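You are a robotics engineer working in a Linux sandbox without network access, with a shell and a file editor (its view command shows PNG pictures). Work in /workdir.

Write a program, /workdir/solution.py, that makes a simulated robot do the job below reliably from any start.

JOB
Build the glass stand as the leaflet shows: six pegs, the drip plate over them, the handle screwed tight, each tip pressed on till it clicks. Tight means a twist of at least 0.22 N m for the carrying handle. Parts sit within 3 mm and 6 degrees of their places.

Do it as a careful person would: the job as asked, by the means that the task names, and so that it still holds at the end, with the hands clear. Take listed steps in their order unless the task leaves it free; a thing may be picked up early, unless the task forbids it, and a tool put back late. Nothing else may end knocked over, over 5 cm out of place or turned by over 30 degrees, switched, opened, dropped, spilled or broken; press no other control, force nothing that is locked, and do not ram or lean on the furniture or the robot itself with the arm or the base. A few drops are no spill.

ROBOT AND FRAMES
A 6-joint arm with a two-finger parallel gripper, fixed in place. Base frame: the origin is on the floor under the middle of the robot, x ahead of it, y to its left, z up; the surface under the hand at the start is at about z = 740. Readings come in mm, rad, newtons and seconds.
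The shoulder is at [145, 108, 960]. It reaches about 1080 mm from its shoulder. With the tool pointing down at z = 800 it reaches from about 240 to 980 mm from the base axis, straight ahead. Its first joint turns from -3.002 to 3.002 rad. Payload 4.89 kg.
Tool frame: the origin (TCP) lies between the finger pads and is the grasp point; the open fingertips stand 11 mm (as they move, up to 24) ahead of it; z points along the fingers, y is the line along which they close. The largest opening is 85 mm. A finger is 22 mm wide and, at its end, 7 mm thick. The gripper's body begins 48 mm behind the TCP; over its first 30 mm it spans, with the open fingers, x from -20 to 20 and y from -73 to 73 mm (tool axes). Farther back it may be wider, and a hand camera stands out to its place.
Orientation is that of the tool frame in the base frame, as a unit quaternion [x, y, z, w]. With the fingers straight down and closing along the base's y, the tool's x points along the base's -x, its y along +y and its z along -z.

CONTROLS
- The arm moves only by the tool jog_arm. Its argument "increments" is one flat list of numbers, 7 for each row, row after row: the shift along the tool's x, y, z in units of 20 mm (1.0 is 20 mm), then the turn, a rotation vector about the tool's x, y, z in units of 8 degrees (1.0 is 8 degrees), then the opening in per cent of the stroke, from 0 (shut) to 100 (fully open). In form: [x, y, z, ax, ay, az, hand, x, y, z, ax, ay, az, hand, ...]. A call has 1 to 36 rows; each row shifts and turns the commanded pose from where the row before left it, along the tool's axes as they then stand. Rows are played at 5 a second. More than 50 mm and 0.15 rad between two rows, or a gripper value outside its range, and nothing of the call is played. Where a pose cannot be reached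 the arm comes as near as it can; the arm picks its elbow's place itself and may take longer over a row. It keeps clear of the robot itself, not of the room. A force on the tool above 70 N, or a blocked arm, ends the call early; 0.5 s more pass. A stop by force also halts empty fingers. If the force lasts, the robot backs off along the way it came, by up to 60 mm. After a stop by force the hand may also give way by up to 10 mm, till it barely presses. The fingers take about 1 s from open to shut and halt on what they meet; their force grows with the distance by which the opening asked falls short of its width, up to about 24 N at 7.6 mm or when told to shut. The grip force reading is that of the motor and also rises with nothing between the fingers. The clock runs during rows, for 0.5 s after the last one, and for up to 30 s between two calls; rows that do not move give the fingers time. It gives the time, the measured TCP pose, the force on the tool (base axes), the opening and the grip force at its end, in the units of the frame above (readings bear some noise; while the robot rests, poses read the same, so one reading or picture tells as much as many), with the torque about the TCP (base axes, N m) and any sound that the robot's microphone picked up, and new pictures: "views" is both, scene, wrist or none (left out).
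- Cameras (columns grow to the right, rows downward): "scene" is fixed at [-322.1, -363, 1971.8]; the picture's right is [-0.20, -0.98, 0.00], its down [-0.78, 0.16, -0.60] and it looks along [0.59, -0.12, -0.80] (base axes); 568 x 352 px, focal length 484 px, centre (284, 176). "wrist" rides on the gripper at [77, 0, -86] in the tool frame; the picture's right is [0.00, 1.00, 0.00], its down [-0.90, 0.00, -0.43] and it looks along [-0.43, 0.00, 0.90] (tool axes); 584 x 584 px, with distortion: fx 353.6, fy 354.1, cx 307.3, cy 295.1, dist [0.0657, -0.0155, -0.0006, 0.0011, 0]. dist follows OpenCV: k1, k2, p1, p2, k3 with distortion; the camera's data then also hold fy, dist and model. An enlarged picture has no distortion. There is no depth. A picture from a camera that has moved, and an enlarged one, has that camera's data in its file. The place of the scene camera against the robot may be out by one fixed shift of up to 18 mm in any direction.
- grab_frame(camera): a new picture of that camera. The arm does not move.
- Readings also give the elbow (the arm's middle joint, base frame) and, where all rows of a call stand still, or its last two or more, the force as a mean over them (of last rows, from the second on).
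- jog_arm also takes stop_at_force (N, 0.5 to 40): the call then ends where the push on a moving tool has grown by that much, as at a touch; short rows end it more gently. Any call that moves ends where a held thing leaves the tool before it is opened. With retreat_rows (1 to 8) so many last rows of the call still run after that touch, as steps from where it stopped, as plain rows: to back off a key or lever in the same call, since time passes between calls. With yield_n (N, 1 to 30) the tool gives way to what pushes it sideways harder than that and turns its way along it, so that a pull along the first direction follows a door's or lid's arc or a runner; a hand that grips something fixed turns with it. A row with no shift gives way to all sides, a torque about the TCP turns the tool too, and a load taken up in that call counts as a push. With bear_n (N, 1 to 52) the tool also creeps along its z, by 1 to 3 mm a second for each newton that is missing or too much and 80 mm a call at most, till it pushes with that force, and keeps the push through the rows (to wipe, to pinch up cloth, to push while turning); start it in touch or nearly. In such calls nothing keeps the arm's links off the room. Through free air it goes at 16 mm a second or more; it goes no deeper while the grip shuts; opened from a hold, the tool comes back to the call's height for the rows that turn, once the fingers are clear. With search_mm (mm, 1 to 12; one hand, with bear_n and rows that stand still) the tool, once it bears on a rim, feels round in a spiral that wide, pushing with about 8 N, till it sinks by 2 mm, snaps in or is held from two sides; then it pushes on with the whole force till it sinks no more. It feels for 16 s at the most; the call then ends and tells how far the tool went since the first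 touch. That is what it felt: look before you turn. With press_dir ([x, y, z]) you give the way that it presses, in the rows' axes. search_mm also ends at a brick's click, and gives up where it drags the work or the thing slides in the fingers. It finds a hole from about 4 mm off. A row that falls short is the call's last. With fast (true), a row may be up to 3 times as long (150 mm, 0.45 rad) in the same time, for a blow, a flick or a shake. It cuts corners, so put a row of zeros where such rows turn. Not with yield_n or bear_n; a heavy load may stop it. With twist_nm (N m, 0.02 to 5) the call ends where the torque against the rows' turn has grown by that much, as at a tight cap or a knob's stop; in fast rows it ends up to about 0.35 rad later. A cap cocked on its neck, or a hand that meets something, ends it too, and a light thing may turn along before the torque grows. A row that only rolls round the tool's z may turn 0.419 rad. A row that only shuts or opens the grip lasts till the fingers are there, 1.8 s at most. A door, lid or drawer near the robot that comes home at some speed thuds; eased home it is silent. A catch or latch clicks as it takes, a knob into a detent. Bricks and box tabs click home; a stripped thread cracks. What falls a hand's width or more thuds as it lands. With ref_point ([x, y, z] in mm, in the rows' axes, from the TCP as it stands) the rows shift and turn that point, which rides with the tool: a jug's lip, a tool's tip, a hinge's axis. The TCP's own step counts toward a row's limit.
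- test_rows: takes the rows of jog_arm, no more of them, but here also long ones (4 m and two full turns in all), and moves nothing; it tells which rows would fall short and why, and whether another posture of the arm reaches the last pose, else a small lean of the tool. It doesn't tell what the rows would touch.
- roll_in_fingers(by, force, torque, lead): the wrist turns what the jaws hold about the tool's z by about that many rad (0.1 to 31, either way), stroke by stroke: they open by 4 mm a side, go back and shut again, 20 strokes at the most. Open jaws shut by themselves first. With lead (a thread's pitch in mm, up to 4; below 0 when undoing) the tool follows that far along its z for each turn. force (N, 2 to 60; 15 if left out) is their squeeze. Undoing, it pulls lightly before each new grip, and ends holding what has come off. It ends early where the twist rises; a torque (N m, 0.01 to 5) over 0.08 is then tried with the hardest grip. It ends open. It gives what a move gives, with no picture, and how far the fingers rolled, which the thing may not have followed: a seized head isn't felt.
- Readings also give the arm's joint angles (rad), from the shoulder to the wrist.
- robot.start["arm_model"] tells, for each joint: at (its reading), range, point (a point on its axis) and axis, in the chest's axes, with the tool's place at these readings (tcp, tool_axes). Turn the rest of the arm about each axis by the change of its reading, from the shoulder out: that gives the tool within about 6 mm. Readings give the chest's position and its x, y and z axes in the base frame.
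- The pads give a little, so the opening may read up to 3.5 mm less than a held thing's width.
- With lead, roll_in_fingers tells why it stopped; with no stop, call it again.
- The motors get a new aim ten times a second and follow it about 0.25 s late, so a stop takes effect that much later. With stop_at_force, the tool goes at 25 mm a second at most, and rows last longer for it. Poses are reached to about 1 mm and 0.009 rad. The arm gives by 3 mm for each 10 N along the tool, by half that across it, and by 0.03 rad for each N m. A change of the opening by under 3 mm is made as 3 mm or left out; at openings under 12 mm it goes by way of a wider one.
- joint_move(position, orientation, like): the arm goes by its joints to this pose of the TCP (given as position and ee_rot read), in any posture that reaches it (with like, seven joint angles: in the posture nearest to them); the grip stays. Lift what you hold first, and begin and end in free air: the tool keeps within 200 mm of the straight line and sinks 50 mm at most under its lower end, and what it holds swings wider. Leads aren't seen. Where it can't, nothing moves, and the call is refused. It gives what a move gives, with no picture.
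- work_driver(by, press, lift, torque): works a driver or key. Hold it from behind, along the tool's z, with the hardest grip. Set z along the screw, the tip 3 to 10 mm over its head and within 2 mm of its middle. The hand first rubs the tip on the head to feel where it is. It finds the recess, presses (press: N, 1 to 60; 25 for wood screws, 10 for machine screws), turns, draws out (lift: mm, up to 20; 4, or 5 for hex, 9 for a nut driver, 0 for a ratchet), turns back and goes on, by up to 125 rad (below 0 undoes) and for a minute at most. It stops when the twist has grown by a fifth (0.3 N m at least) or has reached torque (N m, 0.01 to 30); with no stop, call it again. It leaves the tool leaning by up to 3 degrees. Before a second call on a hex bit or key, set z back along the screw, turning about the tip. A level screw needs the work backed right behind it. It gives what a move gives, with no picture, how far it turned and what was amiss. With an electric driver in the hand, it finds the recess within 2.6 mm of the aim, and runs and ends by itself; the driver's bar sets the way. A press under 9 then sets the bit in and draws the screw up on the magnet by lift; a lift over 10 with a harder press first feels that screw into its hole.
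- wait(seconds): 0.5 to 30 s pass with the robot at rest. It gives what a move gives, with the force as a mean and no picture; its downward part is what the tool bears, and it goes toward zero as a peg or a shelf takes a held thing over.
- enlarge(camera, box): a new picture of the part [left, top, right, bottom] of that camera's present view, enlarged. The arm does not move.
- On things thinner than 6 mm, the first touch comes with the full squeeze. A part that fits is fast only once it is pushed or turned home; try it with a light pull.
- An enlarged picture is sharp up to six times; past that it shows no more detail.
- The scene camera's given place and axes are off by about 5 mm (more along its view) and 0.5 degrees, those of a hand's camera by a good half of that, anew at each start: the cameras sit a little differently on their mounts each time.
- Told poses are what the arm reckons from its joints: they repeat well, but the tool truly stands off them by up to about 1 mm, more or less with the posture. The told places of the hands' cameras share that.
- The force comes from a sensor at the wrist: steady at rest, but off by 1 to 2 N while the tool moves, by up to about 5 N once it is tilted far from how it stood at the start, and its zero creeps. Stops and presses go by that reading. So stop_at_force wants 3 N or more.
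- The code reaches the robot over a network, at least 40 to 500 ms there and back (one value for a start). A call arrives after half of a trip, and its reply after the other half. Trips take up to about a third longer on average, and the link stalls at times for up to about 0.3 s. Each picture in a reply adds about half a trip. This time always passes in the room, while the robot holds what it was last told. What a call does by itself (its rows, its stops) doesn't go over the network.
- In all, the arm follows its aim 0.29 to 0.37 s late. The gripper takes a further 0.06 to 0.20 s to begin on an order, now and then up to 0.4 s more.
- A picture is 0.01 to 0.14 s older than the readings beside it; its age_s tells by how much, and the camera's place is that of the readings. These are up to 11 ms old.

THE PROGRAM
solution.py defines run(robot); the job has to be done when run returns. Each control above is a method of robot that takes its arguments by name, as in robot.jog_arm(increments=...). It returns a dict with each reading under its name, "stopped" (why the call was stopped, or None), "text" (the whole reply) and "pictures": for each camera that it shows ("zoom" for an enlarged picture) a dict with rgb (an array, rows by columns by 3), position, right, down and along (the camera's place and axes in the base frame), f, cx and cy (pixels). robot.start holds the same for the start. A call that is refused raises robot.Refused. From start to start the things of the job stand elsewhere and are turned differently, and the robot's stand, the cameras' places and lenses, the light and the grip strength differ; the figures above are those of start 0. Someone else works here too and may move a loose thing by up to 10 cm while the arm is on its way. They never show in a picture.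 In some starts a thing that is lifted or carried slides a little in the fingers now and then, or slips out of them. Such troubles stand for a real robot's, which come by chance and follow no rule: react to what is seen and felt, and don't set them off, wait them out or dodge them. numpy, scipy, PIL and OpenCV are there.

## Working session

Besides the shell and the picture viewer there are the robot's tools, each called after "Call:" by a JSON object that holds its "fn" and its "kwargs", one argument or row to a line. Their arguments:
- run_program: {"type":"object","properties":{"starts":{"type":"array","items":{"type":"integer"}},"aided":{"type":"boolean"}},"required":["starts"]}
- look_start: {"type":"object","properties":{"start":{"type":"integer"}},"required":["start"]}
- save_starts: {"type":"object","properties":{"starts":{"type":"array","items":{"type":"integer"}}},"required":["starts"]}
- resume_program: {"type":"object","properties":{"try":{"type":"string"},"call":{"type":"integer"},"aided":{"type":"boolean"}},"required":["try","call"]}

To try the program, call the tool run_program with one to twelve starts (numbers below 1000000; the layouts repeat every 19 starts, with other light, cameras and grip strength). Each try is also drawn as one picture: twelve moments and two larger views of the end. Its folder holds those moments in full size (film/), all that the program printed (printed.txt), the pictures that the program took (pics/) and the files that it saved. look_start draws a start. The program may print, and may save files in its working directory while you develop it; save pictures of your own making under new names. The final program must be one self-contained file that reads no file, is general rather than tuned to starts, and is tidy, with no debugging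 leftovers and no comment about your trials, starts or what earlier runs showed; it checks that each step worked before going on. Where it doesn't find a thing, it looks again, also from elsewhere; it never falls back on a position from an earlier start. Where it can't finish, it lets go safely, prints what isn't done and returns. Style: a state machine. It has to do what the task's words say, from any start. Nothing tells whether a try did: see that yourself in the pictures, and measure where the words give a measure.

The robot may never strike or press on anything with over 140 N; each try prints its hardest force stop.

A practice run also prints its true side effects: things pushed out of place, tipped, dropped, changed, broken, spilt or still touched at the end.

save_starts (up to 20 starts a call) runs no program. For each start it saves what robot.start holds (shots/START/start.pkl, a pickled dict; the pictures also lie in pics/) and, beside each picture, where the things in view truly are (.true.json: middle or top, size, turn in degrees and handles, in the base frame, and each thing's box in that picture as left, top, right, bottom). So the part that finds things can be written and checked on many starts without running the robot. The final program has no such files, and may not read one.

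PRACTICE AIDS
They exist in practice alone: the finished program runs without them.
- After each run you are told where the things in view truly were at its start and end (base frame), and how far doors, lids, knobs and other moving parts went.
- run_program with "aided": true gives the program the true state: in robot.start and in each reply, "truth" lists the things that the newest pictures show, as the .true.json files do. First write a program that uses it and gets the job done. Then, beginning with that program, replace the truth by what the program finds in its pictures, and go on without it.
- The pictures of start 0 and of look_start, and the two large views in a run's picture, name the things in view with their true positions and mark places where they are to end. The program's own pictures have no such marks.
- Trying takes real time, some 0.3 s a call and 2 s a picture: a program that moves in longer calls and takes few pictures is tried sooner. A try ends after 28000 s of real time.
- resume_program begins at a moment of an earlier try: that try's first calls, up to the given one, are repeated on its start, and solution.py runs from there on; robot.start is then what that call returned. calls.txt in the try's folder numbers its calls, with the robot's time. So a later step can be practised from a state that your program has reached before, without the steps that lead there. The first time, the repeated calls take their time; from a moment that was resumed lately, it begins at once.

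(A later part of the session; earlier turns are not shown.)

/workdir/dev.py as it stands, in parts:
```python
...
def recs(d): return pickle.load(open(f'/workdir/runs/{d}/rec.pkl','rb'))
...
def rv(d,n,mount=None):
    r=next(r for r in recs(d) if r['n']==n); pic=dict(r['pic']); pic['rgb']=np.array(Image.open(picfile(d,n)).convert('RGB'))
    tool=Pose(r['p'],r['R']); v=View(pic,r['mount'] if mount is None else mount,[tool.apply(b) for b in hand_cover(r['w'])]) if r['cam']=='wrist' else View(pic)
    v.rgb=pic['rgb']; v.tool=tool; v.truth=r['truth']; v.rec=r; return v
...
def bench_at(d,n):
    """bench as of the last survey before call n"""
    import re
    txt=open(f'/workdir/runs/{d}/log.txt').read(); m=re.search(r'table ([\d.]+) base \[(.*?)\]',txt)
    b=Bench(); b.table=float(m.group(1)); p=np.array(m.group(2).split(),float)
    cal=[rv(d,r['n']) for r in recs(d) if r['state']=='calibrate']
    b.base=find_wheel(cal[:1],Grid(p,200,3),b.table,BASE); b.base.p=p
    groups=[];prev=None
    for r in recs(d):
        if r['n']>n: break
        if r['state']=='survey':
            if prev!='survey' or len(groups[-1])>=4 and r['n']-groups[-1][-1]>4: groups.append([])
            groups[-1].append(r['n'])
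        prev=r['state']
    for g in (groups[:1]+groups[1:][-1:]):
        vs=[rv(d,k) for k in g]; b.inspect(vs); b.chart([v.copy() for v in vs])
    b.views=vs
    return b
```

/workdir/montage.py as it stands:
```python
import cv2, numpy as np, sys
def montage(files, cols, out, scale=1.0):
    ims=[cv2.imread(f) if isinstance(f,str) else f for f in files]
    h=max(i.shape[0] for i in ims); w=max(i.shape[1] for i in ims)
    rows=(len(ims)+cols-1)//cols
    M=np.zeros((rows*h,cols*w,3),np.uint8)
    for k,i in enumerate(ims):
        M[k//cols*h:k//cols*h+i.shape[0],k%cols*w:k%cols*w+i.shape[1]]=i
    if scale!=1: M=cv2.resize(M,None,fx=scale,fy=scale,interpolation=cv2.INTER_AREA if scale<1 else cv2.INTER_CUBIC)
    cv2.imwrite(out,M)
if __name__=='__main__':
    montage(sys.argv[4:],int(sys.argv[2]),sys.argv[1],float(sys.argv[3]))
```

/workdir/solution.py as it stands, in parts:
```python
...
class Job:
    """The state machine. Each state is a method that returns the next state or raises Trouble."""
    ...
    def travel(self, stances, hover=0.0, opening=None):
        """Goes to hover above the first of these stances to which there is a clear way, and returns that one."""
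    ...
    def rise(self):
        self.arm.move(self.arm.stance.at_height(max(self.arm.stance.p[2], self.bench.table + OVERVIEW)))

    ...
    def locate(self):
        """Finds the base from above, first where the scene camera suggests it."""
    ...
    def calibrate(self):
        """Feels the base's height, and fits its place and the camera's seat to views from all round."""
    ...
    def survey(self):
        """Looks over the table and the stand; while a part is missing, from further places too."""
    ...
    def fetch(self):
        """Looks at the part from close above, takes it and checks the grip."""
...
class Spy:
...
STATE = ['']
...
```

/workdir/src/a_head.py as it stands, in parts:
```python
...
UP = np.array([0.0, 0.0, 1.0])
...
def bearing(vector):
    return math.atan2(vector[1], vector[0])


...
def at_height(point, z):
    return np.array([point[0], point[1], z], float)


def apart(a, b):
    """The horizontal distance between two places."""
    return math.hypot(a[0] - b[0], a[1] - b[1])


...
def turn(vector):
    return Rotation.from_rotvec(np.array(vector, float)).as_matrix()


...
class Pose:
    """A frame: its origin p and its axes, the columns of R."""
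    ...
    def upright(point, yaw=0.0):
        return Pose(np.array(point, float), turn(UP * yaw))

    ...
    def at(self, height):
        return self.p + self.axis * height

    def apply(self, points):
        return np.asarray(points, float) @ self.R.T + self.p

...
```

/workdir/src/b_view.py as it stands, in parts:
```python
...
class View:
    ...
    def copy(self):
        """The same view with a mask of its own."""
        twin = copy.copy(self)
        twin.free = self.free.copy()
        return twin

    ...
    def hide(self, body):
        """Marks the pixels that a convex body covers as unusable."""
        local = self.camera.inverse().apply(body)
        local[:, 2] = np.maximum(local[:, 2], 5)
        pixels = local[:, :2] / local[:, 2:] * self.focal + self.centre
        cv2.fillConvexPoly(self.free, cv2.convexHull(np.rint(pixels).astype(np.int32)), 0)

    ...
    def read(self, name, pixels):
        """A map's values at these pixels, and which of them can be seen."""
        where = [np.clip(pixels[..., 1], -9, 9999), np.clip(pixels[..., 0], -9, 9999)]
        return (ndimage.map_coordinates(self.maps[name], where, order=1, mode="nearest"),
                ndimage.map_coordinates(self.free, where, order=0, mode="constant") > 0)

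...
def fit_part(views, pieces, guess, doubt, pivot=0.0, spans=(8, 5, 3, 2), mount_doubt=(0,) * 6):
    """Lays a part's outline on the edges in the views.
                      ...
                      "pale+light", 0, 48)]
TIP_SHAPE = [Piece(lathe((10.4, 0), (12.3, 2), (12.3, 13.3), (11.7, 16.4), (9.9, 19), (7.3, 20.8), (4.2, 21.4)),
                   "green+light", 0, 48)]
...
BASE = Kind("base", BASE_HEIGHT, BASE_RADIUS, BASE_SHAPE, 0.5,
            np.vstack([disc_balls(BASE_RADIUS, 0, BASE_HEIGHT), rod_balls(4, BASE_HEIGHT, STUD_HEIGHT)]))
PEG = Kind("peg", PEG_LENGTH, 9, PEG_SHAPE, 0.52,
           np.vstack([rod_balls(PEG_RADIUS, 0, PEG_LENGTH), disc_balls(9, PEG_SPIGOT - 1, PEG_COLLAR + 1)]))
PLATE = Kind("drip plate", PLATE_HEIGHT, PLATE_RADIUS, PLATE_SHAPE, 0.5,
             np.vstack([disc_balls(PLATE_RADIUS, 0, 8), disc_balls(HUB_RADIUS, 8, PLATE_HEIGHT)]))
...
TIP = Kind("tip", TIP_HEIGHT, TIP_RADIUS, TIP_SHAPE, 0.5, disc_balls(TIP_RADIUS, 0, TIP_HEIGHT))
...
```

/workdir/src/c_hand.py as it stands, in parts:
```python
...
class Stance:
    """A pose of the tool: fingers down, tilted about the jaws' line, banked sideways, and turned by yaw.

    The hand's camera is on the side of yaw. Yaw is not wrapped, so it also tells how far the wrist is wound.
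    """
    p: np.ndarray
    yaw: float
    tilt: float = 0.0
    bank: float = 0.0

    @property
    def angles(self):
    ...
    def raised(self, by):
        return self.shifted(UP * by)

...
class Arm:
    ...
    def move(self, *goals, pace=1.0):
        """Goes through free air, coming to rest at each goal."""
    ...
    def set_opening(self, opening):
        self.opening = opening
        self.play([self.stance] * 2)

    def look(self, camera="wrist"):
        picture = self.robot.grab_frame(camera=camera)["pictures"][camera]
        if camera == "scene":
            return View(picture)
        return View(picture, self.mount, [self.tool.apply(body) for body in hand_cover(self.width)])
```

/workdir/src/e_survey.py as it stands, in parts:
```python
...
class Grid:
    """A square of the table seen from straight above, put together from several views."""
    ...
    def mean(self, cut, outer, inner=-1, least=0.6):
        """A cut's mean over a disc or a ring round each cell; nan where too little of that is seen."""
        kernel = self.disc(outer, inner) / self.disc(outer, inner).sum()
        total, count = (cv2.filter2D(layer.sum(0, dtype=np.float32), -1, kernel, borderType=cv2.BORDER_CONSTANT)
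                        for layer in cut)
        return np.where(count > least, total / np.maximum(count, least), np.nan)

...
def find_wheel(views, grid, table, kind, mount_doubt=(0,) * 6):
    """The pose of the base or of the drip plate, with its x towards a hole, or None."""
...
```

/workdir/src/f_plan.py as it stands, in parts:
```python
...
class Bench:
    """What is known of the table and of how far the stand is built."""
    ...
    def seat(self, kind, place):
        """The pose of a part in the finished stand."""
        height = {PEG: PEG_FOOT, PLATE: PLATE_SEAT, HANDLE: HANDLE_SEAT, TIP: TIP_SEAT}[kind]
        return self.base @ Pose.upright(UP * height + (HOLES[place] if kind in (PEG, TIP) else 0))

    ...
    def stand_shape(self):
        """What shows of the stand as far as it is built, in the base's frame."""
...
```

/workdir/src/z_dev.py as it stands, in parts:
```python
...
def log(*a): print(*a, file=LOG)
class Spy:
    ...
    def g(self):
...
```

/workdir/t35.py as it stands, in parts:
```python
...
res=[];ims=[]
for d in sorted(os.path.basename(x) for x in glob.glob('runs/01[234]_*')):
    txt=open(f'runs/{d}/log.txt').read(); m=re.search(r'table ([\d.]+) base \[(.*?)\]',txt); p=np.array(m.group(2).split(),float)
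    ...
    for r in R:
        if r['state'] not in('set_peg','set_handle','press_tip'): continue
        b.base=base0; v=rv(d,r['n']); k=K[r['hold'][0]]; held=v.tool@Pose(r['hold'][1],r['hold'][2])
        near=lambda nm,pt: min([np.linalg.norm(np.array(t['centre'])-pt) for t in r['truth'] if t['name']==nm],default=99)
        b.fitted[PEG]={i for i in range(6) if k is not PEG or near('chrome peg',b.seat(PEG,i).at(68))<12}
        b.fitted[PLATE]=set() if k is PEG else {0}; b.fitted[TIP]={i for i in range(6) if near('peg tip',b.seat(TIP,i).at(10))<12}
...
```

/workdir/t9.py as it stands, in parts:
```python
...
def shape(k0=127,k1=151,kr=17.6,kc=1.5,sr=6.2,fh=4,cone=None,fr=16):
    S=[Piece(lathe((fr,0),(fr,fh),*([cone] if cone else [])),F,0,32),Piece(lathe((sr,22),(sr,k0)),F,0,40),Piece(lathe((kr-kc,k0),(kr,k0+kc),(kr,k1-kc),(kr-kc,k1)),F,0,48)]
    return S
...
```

View /tmp/m.png

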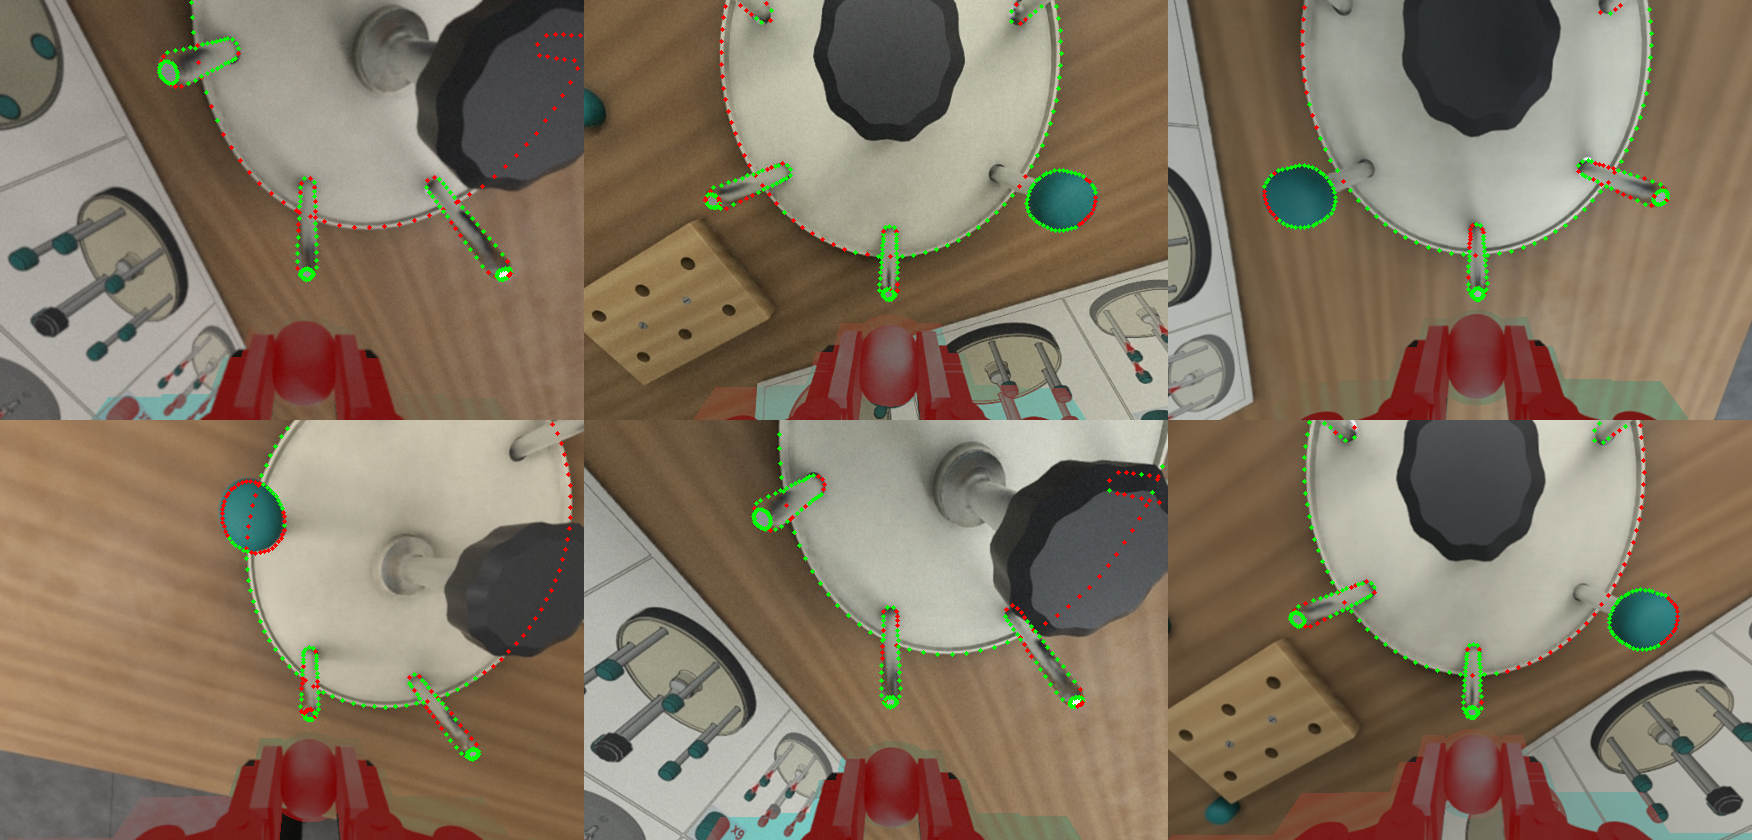

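```bash
cd /workdir && cat > t36.py <<'EOF'
from dev import *
import re
res=[]
for d in sorted(os.path.basename(x) for x in glob.glob('runs/01[234]_*')):
    txt=open(f'runs/{d}/log.txt').read(); m=re.search(r'table ([\d.]+) base \[(.*?)\]',txt); p=np.array(m.group(2).split(),float)
    R=recs(d); mount=R[-1]['mount']
    if not any(r['state']=='press_tip' for r in R) or d[-2:]=='54': continue
    cal=[rv(d,r['n'],mount) for r in R if r['state']=='calibrate']
    b=Bench(); b.table=p[2]; g=find_wheel(cal[:1],Grid(p,200,3),b.table,BASE); g.p=p; base0,_=fit_part(cal,BASE.shape,g,(1,1,0,0,0,0.05)); 
    final=[t for r in R[-4:] for t in r['truth'] if t['name']=='peg tip']
    for r in R:
        if r['state']!='press_tip': continue
        b.base=base0; v=rv(d,r['n']); held=v.tool@Pose(r['hold'][1],r['hold'][2])
        tip,_=fit_part([v],TIP.shape,held,(3,.5,2,0,0,0),9,(12,8,5,3,2))
        near=lambda nm,pt: min([t for t in r['truth'] if t['name']==nm],key=lambda t:np.linalg.norm(np.array(t['centre'])-pt))
        b.fitted[PEG]=set(range(6)); b.fitted[PLATE]={0}; b.fitted[TIP]={i for i in range(6) if np.linalg.norm(near('peg tip',b.seat(TIP,i).at(10))['centre']-b.seat(TIP,i).at(10))<12}
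        v.hide(tip.apply(TIP.shape[0].points*[1.25,1.25,1]))
        pl=min(range(6),key=lambda i:apart(b.seat(PEG,i).p,held.p)); s0=b.seat(PEG,pl)
        b.base,q=fit_part([v],b.stand_shape(),base0,(3,3,0,0,0,0.03),spans=(12,8,5,3,2)); s1=b.seat(PEG,pl)
        s2,q2=fit_part([v],PEG.shape[1:],s1,(1,1,0,0,0,0),spans=(4,3,2))
        true=np.array(near('chrome peg',s1.at(68))['centre'])-near('peg tip',tip.at(10))['centre']
        yaw=turn(UP*bearing(-v.tool.R[:,0])); f=lambda x:(np.asarray(x)@yaw)[:2]
        seg=txt[txt.index(f"#{r['n']} pic"):].split('\n==')[0]; L=[l for l in seg.split('\n') if ' F[' in l]
        P=np.array([eval(re.search(r' p(\[.*?\])',l).group(1)) for l in L]); F=np.array([eval(re.search(r' F(\[.*?\])',l).group(1)) for l in L])
        i=next(i for i,l in enumerate(L) if 'touch' in l); j=next((i for i,l in enumerate(L) if 'snap' in l),i)
        foot=lambda k:P[k]+tip.p-v.tool.p
        tilt=min(final,key=lambda t:np.linalg.norm(t['centre']-b.seat(TIP,pl).at(10)))['tilt']
        res.append([*f(s0.p-tip.p-true),*f(s1.p-tip.p-true),*f(s2.p-tip.p-true),q2,*f(F[i]-F[i-1]),*f(F[j]-F[i-1]),*f(s2.p-foot(i)),*f(s2.p-foot(j)),tilt,'search' in seg])
A=np.array(res); np.save('/tmp/A.npy',A); ok=A[:,-1]==0
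print(len(A),'rel err calib',A[ok,0:2].mean(0),A[ok,0:2].std(0),'stand',A[ok,2:4].mean(0),A[ok,2:4].std(0),'peg',A[ok,4:6].mean(0),A[ok,4:6].std(0),'q2',A[:,6].min(),A[:,6].mean())
for c,nm in ((0,'x'),(1,'y')):
    for fc,ec,w in ((7,11,'touch'),(9,13,'snap')):
        k=np.polyfit(A[ok,ec+c],A[ok,fc+c],1); print(nm,w,'F=k*e+c',k,'corr',np.corrcoef(A[ok,ec+c],A[ok,fc+c])[0,1].round(2),'e mean sd',A[ok,ec+c].mean().round(2),A[ok,ec+c].std().round(2))
for t in range(7):
    k=A[:,-2]==t
    if k.any(): print('tilt',t,k.sum(),'e',A[k,13:15].mean(0),'|e|',np.abs(A[k,13:15]).mean(0),'|F|',np.abs(A[k,9:11]).mean(0),'search',A[k,-1].sum())
EOF
python3 -W ignore t36.py
```

```text
96 rel err calib [1.07 0.21] [0.74 0.69] stand [ 0.62 -0.01] [0.58 0.45] peg [0.76 0.  ] [0.66 0.42] q2 0.38333333333333336 0.7653025793650793
x touch F=k*e+c [ 0.37 -0.84] corr 0.29 e mean sd 0.24 0.52
x snap F=k*e+c [ 1.19 -1.41] corr 0.57 e mean sd -0.04 0.6
y touch F=k*e+c [ 0.7  -0.18] corr 0.41 e mean sd -0.05 0.4
y snap F=k*e+c [ 1.86 -0.17] corr 0.8 e mean sd -0.19 0.59
tilt 0 56 e [ 0.03 -0.19] |e| [0.45 0.46] |F| [1.46 1.14] search 0.0
tilt 1 24 e [-0.04 -0.21] |e| [0.46 0.61] |F| [1.73 1.22] search 1.0
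tilt 2 14 e [-0.27 -0.24] |e| [0.49 0.44] |F| [2.23 1.15] search 1.0
tilt 3 1 e [-0.74 -1.  ] |e| [0.74 1.  ] |F| [0.04 2.18] search 1.0
tilt 5 1 e [-1.71 -1.45] |e| [1.71 1.45] |F| [2.5 1.6] search 1.0
```

```bash
cd /workdir && cat > t37.py <<'EOF'
from dev import *
import re
res=[];prof=[]
for d in sorted(os.path.basename(x) for x in glob.glob('runs/01[234]_*')):
    txt=open(f'runs/{d}/log.txt').read(); m=re.search(r'table ([\d.]+) base \[(.*?)\]',txt); p=np.array(m.group(2).split(),float)
    R=recs(d)
    for r in R:
        if r['state'] not in('press_tip','fetch') or d[-2:]=='54': continue
        near=lambda nm,pt: min([t for t in r['truth'] if t['name']==nm] or [dict(centre=[0,0,0])],key=lambda t:np.linalg.norm(np.array(t['centre'])-pt))
        tool=Pose(r['p'],r['R']); yaw=turn(UP*bearing(-tool.R[:,0])); f=lambda x:(np.asarray(x)@yaw)
        if r['state']=='fetch':
            tt=np.array(near('peg tip',tool.at(66))['centre'])
            if np.linalg.norm(tt-tool.at(66))>8: continue
            v=rv(d,r['n']); a,_=fit_part([v],TIP.shape,Pose.upright(at_height(tt,p[2])),(3,3,0,0,0,0)); c,_=fit_part([v],TIP.shape,a,(3,3,3,0,0,0))
            prof.append([*f(a.at(10.5)-tt),*f(c.at(10.5)-tt),p[2]-740]); continue
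        v=rv(d,r['n']); held=v.tool@Pose(r['hold'][1],r['hold'][2]); tt=near('peg tip',held.at(10))
        tip,_=fit_part([v],TIP.shape,held,(3,.5,2,0,0,0),9,(12,8,5,3,2))
        tip2,_=fit_part([v],TIP.shape,held,(3,.5,0,0,0,0),9,(12,8,5,3,2))
        v.hide(tip.apply(TIP.shape[0].points*[1.25,1.25,1]))
        tp=np.array(near('chrome peg',at_height(held.p,813))['centre']); s=Pose.upright(at_height(tp,p[2]+5))
        o=[]
        for pcs in (PEG.shape[1:],PEG.shape[1:2],PEG.shape[2:]):
            s2,q2=fit_part([v],pcs,s,(1,1,0,0,0,0),spans=(4,3,2)); o+=[f(s2.p-tp)[0]]
        res.append([*f(held.at(10.5)-tt['centre']),*f(tip.at(10.5)-tt['centre']),*f(tip2.at(10.5)-tt['centre']),*o,np.mean(tt['foot_top_z'])-tt['centre'][2]])
A=np.array(res); print('prior xyz | fit xyz | fit z fixed | peg x: both rod top'); print(np.median(A,0),A.mean(0),A.std(0),sep='\n')
P=np.array(prof); print(len(P),P.mean(0),P.std(0),sep='\n')
EOF
python3 -W ignore t37.py
```

```text
prior xyz | fit xyz | fit z fixed | peg x: both rod top
[-0.42  0.03 -0.53 -0.95 -0.03  0.82  0.08  0.   -0.53 -0.26 -0.12 -0.26  0.  ]
[-0.4   0.   -0.61 -1.07 -0.04  0.75  0.07 -0.01 -0.61 -0.25 -0.11 -0.33  0.03]
[0.57 0.37 0.64 0.65 0.43 0.5  0.74 0.47 0.64 0.61 0.55 0.74 0.44]
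92
[-0.42 -0.02  0.04 -1.38 -0.02  2.19 -0.46]
[0.54 0.51 0.2  0.61 0.51 0.56 0.2 ]
```

```bash
cd /workdir && cat > t38.py <<'EOF'
from dev import *
import re
data=[]
for d in sorted(os.path.basename(x) for x in glob.glob('runs/01[234]_*')):
    txt=open(f'runs/{d}/log.txt').read(); m=re.search(r'table ([\d.]+) base \[(.*?)\]',txt); p=np.array(m.group(2).split(),float)
    for i,r in enumerate(recs(d)):
        if r['state'] not in('press_tip','fetch') or d[-2:]=='54' or (i//2)%2: continue
        near=lambda nm,pt: min([t for t in r['truth'] if t['name']==nm] or [dict(centre=[0,0,0])],key=lambda t:np.linalg.norm(np.array(t['centre'])-pt))
        tool=Pose(r['p'],r['R']); at=tool.at(66 if r['state']=='fetch' else 17); tt=np.array(near('peg tip',at)['centre'])
        if np.linalg.norm(tt-at)>8: continue
        v=rv(d,r['n']); v.maps={k:v.maps[k] for k in('green','light')}
        data.append((r['state'],v,Pose.upright(at_height(tt,740 if r['state']=='fetch' else tt[2]-10.5)),turn(UP*bearing(-tool.R[:,0]))))
base=TIP.shape[0].points.copy()
for sr,sz in ((1,1),(1.012,1),(1.012,1.03),(1.012,1.05),(1.016,1.04),(1.008,1.04)):
    sh=[replace(TIP.shape[0],points=base*[sr,sr,sz])]; out={'fetch':[],'press_tip':[]}
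    for st,v,pose,Y in data:
        a,q=fit_part([v],sh,pose,(3,3,0,0,0,0) if st=='fetch' else (3,.5,2,0,0,0),9,(5,3,2)); c,_=fit_part([v],sh,a,(3,3,3,0,0,0),9,(3,2))
        out[st].append([((a.p-pose.p)@Y)[0],a.p[2]-pose.p[2],c.p[2]-pose.p[2],q])
    print(sr,sz,{k:(len(x),np.mean(x,0)) for k,x in out.items()})
EOF
python3 -W ignore t38.py
```

```text
1 1 {'fetch': (45, array([-0.66,  0.  ,  1.8 ,  0.99])), 'press_tip': (47, array([-0.6 ,  0.29,  1.06,  0.72]))}
1.012 1 {'fetch': (45, array([-0.6,  0. ,  0.3,  1. ])), 'press_tip': (47, array([-0.38, -0.05,  0.39,  0.73]))}
1.012 1.03 {'fetch': (45, array([-0.74,  0.  , -0.56,  1.  ])), 'press_tip': (47, array([-0.08, -0.89, -0.91,  0.75]))}
1.012 1.05 {'fetch': (45, array([-0.83,  0.  , -1.13,  1.  ])), 'press_tip': (47, array([ 0.16, -1.49, -1.73,  0.74]))}
1.016 1.04 {'fetch': (45, array([-0.77,  0.  , -1.34,  1.  ])), 'press_tip': (47, array([ 0.14, -1.32, -1.55,  0.74]))}
1.008 1.04 {'fetch': (45, array([-0.8 ,  0.  , -0.34,  1.  ])), 'press_tip': (47, array([-0.08, -1.03, -1.07,  0.75]))}
```

```bash
cd /workdir && sed -i 's/lathe((10.4, 0), (12.3, 2), (12.3, 13.3), (11.7, 16.4), (9.9, 19), (7.3, 20.8), (4.2, 21.4))/lathe((10.5, 0), (12.45, 2), (12.45, 13.4), (11.85, 16.5), (10, 19.1), (7.4, 21), (4.3, 21.5))/' src/b_view.py && sed -i "s/The hand's camera is on the side of yaw\./The hand's camera looks towards yaw./" src/c_hand.py && cat src/[a-z]_*.py > solution.py && cat >> solution.py <<'EOF'

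def run(robot):
    global JOB, SPY
    SPY = Spy(robot); JOB = j = Job(SPY); arm, b = j.arm, j.bench
    rng = np.random.default_rng(int(abs(robot.start['position'][0] * 100)))
    try:
        j.locate(); j.calibrate(); j.survey()
        STATE[0] = 'drop'
        def tr(name): return [(t['centre'], t['tilt'], t['yaw']) for t in SPY.truth if t['name'] == name]
        tips = [t for t in b.loose if t.kind is TIP]; pegs = [t for t in b.loose if t.kind is PEG][:6]
        for k, t in enumerate(tips):
            j.target, j.aside = t, False; j.fetch(); STATE[0] = 'drop'
            h, tilt = [(35, 0), (60, 0), (150, 0), (40, 0.8), (50, -0.9), (100, 0.6)][k]
            s = arm.stance; arm.move(s.raised(h))
            if tilt: arm.move(replace(s.raised(h), tilt=tilt))
            arm.set_opening(44); j.held = None; arm.move(replace(s.raised(max(h, 150)), tilt=0)); arm.look()
            c = min(tr('peg tip') or [([0, 0, 0], 0, 0)], key=lambda x: apart(x[0], t.pose.p)); print('tip', h, tilt, t.pose.p[:2].round(), c)
            if c[1] > 5:
                STATE[0] = 'close'
                for yaw in (0, 1.6):
                    j.travel([Stance(at_height(c[0], 817 + 50 * (yaw > 0)), bearing(c[0]) + yaw)], opening=44); arm.look()
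        for k, t in enumerate(pegs[:4]):
            j.target, j.aside = t, False
            try: j.fetch()
            except Trouble as e: print(e); j.rise(); continue
            STATE[0] = 'drop'; s = arm.stance
            if k == 0: arm.move(s.raised(35))
            elif k == 1: arm.move(s.raised(70))
            elif k == 2: j.travel([Stance(at_height(b.base.p + [30, 40, 0], 930), s.yaw)])
            else: j.travel([Stance(at_height(b.base.p + [100, 150, 0], 960), s.yaw)])
            arm.set_opening(28); j.held = None; j.rise(); arm.look(); print('peg', k, [x for x in tr('chrome peg') if x[1] > 1 or x[0][2] != 813])
        j.survey()
    except Exception: traceback.print_exc()
    finally: pickle.dump(SPY.rec, open('rec.pkl', 'wb'))
EOF
echo
```

```text
(no output)
```

Call:
{"fn": "run_program", "kwargs": {
  "starts": [56,50,48],
  "aided": true
}}

```text
start 56: the program ran to its end; ended at 165 s after 91 calls; force stops 0; side effects: gr tip4 is still touched; picture: runs/016_start56/film.png
truly, at the start (base frame, mm): chrome peg middle [328.0, -589.0, 813.0], turned -135.0 degrees; chrome peg middle [292.0, -624.0, 813.0], turned -135.0 degrees; chrome peg middle [257.0, -660.0, 813.0], turned -135.0 degrees; chrome peg middle [363.0, -624.0, 813.0], turned -135.0 degrees; chrome peg middle [328.0, -660.0, 813.0], turned -135.0 degrees; chrome peg middle [292.0, -695.0, 813.0], turned -135.0 degrees; drip plate middle [722.0, -214.0, 752.0], turned 57.0 degrees; carrying handle middle [550.0, -152.0, 758.0], turned 48.0 degrees; peg tip middle [423.0, -252.0, 750.0], turned 146.0 degrees; peg tip middle [401.0, -777.0, 750.0], turned -78.0 degrees; peg tip middle [431.0, -734.0, 750.0], turned -12.0 degrees; peg tip middle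 [165.0, -741.0, 750.0], turned -100.0 degrees; peg tip middle [69.0, -522.0, 750.0], turned -30.0 degrees; peg tip middle [151.0, -659.0, 750.0], turned 14.0 degrees; glass stand base middle [458.0, -430.0, 771.0], turned -135.0 degrees
truly, at the end (base frame, mm): chrome peg middle [328.0, -589.0, 813.0], turned -135.0 degrees; chrome peg middle [292.0, -624.0, 813.0], turned -135.0 degrees; chrome peg middle [257.0, -660.0, 813.0], turned -135.0 degrees; chrome peg middle [363.0, -624.0, 813.0], turned -135.0 degrees; chrome peg middle [328.0, -660.0, 813.0], turned -135.0 degrees; chrome peg middle [292.0, -695.0, 813.0], turned -135.0 degrees; drip plate middle [722.0, -214.0, 752.0], turned 57.0 degrees; carrying handle middle [550.0, -152.0, 758.0], turned 48.0 degrees; peg tip middle [423.0, -252.0, 750.0], turned 146.0 degrees; peg tip middle [401.0, -777.0, 750.0], turned -82.0 degrees; peg tip middle [430.0, -733.0, 750.0], turned -5.0 degrees; peg tip middle [165.0, -740.0, 750.0], turned -93.0 degrees; peg tip middle [72.0, -521.0, 800.0], turned -31.0 degrees; peg tip middle [216.0, -603.0, 752.0], turned 175.0 degrees; glass stand base middle [458.0, -430.0, 771.0], turned -135.0 degrees
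tip 35 0 [ 401. -777.] ([401.0, -777.0, 750.0], 0, -82.0)
tip 60 0 [ 164. -740.] ([165.0, -740.0, 750.0], 0, -93.0)
tip 150 0 [ 430. -734.] ([430.0, -733.0, 750.0], 0, -5.0)
tip 40 0.8 [ 150. -659.] ([165.0, -740.0, 750.0], 0, -93.0)
Traceback (most recent call last):
  File "solution.py", line 1484, in run
    arm.set_opening(44); j.held = None; arm.move(replace(s.raised(max(h, 150)), tilt=0)); arm.look()
    ~~~~~~~~~~~~~~~^^^^
  File "solution.py", line 585, in set_opening
    self.play([self.stance] * 2)
    ~~~~~~~~~^^^^^^^^^^^^^^^^^^^
  File "solution.py", line 545, in play
    self.take(self.robot.jog_arm(increments=self.increments(batch), **options))
              ~~~~~~~~~~~~~~~~~~^^^^^^^^^^^^^^^^^^^^^^^^^^^^^^^^^^^^^^^^^^^^^^
  File "solution.py", line 1417, in call
    o = getattr(s.r, name)(**k)
Refused: row 1 steps farther than a row can; nothing moved

start 50: the program ran to its end; ended at 127 s after 70 calls; force stops 0; side effects: none; picture: runs/016_start50/film.png
truly, at the start (base frame, mm): chrome peg middle [363.0, -554.0, 813.0], turned -135.0 degrees; chrome peg middle [328.0, -589.0, 813.0], turned -135.0 degrees; chrome peg middle [292.0, -624.0, 813.0], turned -135.0 degrees; chrome peg middle [398.0, -589.0, 813.0], turned -135.0 degrees; chrome peg middle [363.0, -624.0, 813.0], turned -135.0 degrees; chrome peg middle [328.0, -660.0, 813.0], turned -135.0 degrees; drip plate middle [653.0, -159.0, 752.0], turned -147.0 degrees; carrying handle middle [278.0, -466.0, 758.0], turned 80.0 degrees; peg tip middle [443.0, -710.0, 750.0], turned -45.0 degrees; peg tip middle [371.0, -247.0, 750.0], turned -177.0 degrees; peg tip middle [211.0, -549.0, 750.0], turned 38.0 degrees; peg tip middle [151.0, -515.0, 750.0],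 turned -85.0 degrees; peg tip middle [168.0, -401.0, 750.0], turned 146.0 degrees; peg tip middle [324.0, -325.0, 750.0], turned 84.0 degrees; glass stand base middle [494.0, -394.0, 771.0], turned -135.0 degrees
truly, at the end (base frame, mm): chrome peg middle [363.0, -554.0, 813.0], turned -135.0 degrees; chrome peg middle [328.0, -589.0, 813.0], turned -135.0 degrees; chrome peg middle [292.0, -624.0, 813.0], turned -135.0 degrees; chrome peg middle [398.0, -589.0, 813.0], turned -135.0 degrees; chrome peg middle [363.0, -624.0, 813.0], turned -135.0 degrees; chrome peg middle [328.0, -660.0, 813.0], turned -135.0 degrees; drip plate middle [653.0, -159.0, 752.0], turned -147.0 degrees; carrying handle middle [278.0, -466.0, 758.0], turned 80.0 degrees; peg tip middle [413.0, -755.0, 752.0], turned -49.0 degrees; peg tip middle [212.0, -549.0, 750.0], turned 46.0 degrees; peg tip middle [97.0, -548.0, 750.0], turned -85.0 degrees; peg tip middle [168.0, -401.0, 750.0], turned 146.0 degrees; glass stand base middle [494.0, -394.0, 771.0], turned -135.0 degrees
tip 35 0 [ 444. -710.] ([413.0, -755.0, 752.0], 90, -49.0)
tip 60 0 [ 212. -549.] ([212.0, -549.0, 750.0], 0, 46.0)
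Traceback (most recent call last):
  File "solution.py", line 1480, in run
    j.target, j.aside = t, False; j.fetch(); STATE[0] = 'drop'
                                  ~~~~~~~^^
  File "solution.py", line 1444, in g
    try: r = f(self)
             ~^^^^^^
  File "solution.py", line 1238, in fetch
    raise Trouble(f"the {thing.kind.name} is no longer where it was seen")
<run_path>.Trouble: the tip is no longer where it was seen

start 48: the program ran to its end; ended at 162 s after 99 calls; force stops 0; side effects: none; picture: runs/016_start48/film.png
truly, at the start (base frame, mm): chrome peg middle [434.0, -624.0, 813.0], turned -135.0 degrees; chrome peg middle [398.0, -660.0, 813.0], turned -135.0 degrees; chrome peg middle [363.0, -695.0, 813.0], turned -135.0 degrees; chrome peg middle [469.0, -660.0, 813.0], turned -135.0 degrees; chrome peg middle [434.0, -695.0, 813.0], turned -135.0 degrees; chrome peg middle [398.0, -730.0, 813.0], turned -135.0 degrees; drip plate middle [796.0, -284.0, 752.0], turned -46.0 degrees; carrying handle middle [604.0, -185.0, 758.0], turned -87.0 degrees; peg tip middle [528.0, -727.0, 750.0], turned -21.0 degrees; peg tip middle [384.0, -572.0, 750.0], turned 56.0 degrees; peg tip middle [361.0, -482.0, 750.0], turned -166.0 degrees; peg tip middle [272.0, -631.0, 750.0], turned 78.0 degrees; peg tip middle [425.0, -377.0, 750.0], turned 15.0 degrees; peg tip middle [171.0, -592.0, 750.0], turned -155.0 degrees; glass stand base middle [564.0, -465.0, 771.0], turned -135.0 degrees
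truly, at the end (base frame, mm): chrome peg middle [434.0, -624.0, 813.0], turned -135.0 degrees; chrome peg middle [398.0, -660.0, 813.0], turned -135.0 degrees; chrome peg middle [363.0, -695.0, 813.0], turned -135.0 degrees; chrome peg middle [469.0, -660.0, 813.0], turned -135.0 degrees; chrome peg middle [434.0, -695.0, 813.0], turned -135.0 degrees; chrome peg middle [398.0, -730.0, 813.0], turned -135.0 degrees; drip plate middle [796.0, -284.0, 752.0], turned -46.0 degrees; carrying handle middle [604.0, -185.0, 758.0], turned -87.0 degrees; peg tip middle [563.0, -681.0, 751.0], turned 113.0 degrees; peg tip middle [414.0, -426.0, 752.0], turned 146.0 degrees; peg tip middle [361.0, -482.0, 750.0], turned -166.0 degrees; peg tip middle [272.0, -631.0, 750.0], turned 81.0 degrees; peg tip middle [448.0, -422.0, 752.0], turned 60.0 degrees; peg tip middle [172.0, -591.0, 750.0], turned -144.0 degrees; glass stand base middle [564.0, -465.0, 771.0], turned -135.0 degrees; leaflet middle [819.0, -656.0, 873.0], turned -140.0 degrees
tip 35 0 [ 271. -631.] ([272.0, -631.0, 750.0], 0, 81.0)
tip 60 0 [ 170. -592.] ([172.0, -591.0, 750.0], 0, -144.0)
tip 150 0 [ 383. -572.] ([361.0, -482.0, 750.0], 0, -166.0)
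tip 40 0.8 [ 424. -377.] ([414.0, -426.0, 752.0], 90, 146.0)
Traceback (most recent call last):
  File "solution.py", line 1484, in run
    arm.set_opening(44); j.held = None; arm.move(replace(s.raised(max(h, 150)), tilt=0)); arm.look()
                                        ~~~~~~~~^^^^^^^^^^^^^^^^^^^^^^^^^^^^^^^^^^^^^^^^
  File "solution.py", line 564, in move
    raise Trouble(f"the arm did not get where it was sent ({stopped or 'out of reach'})")
<run_path>.Trouble: the arm did not get where it was sent (out of reach)
```

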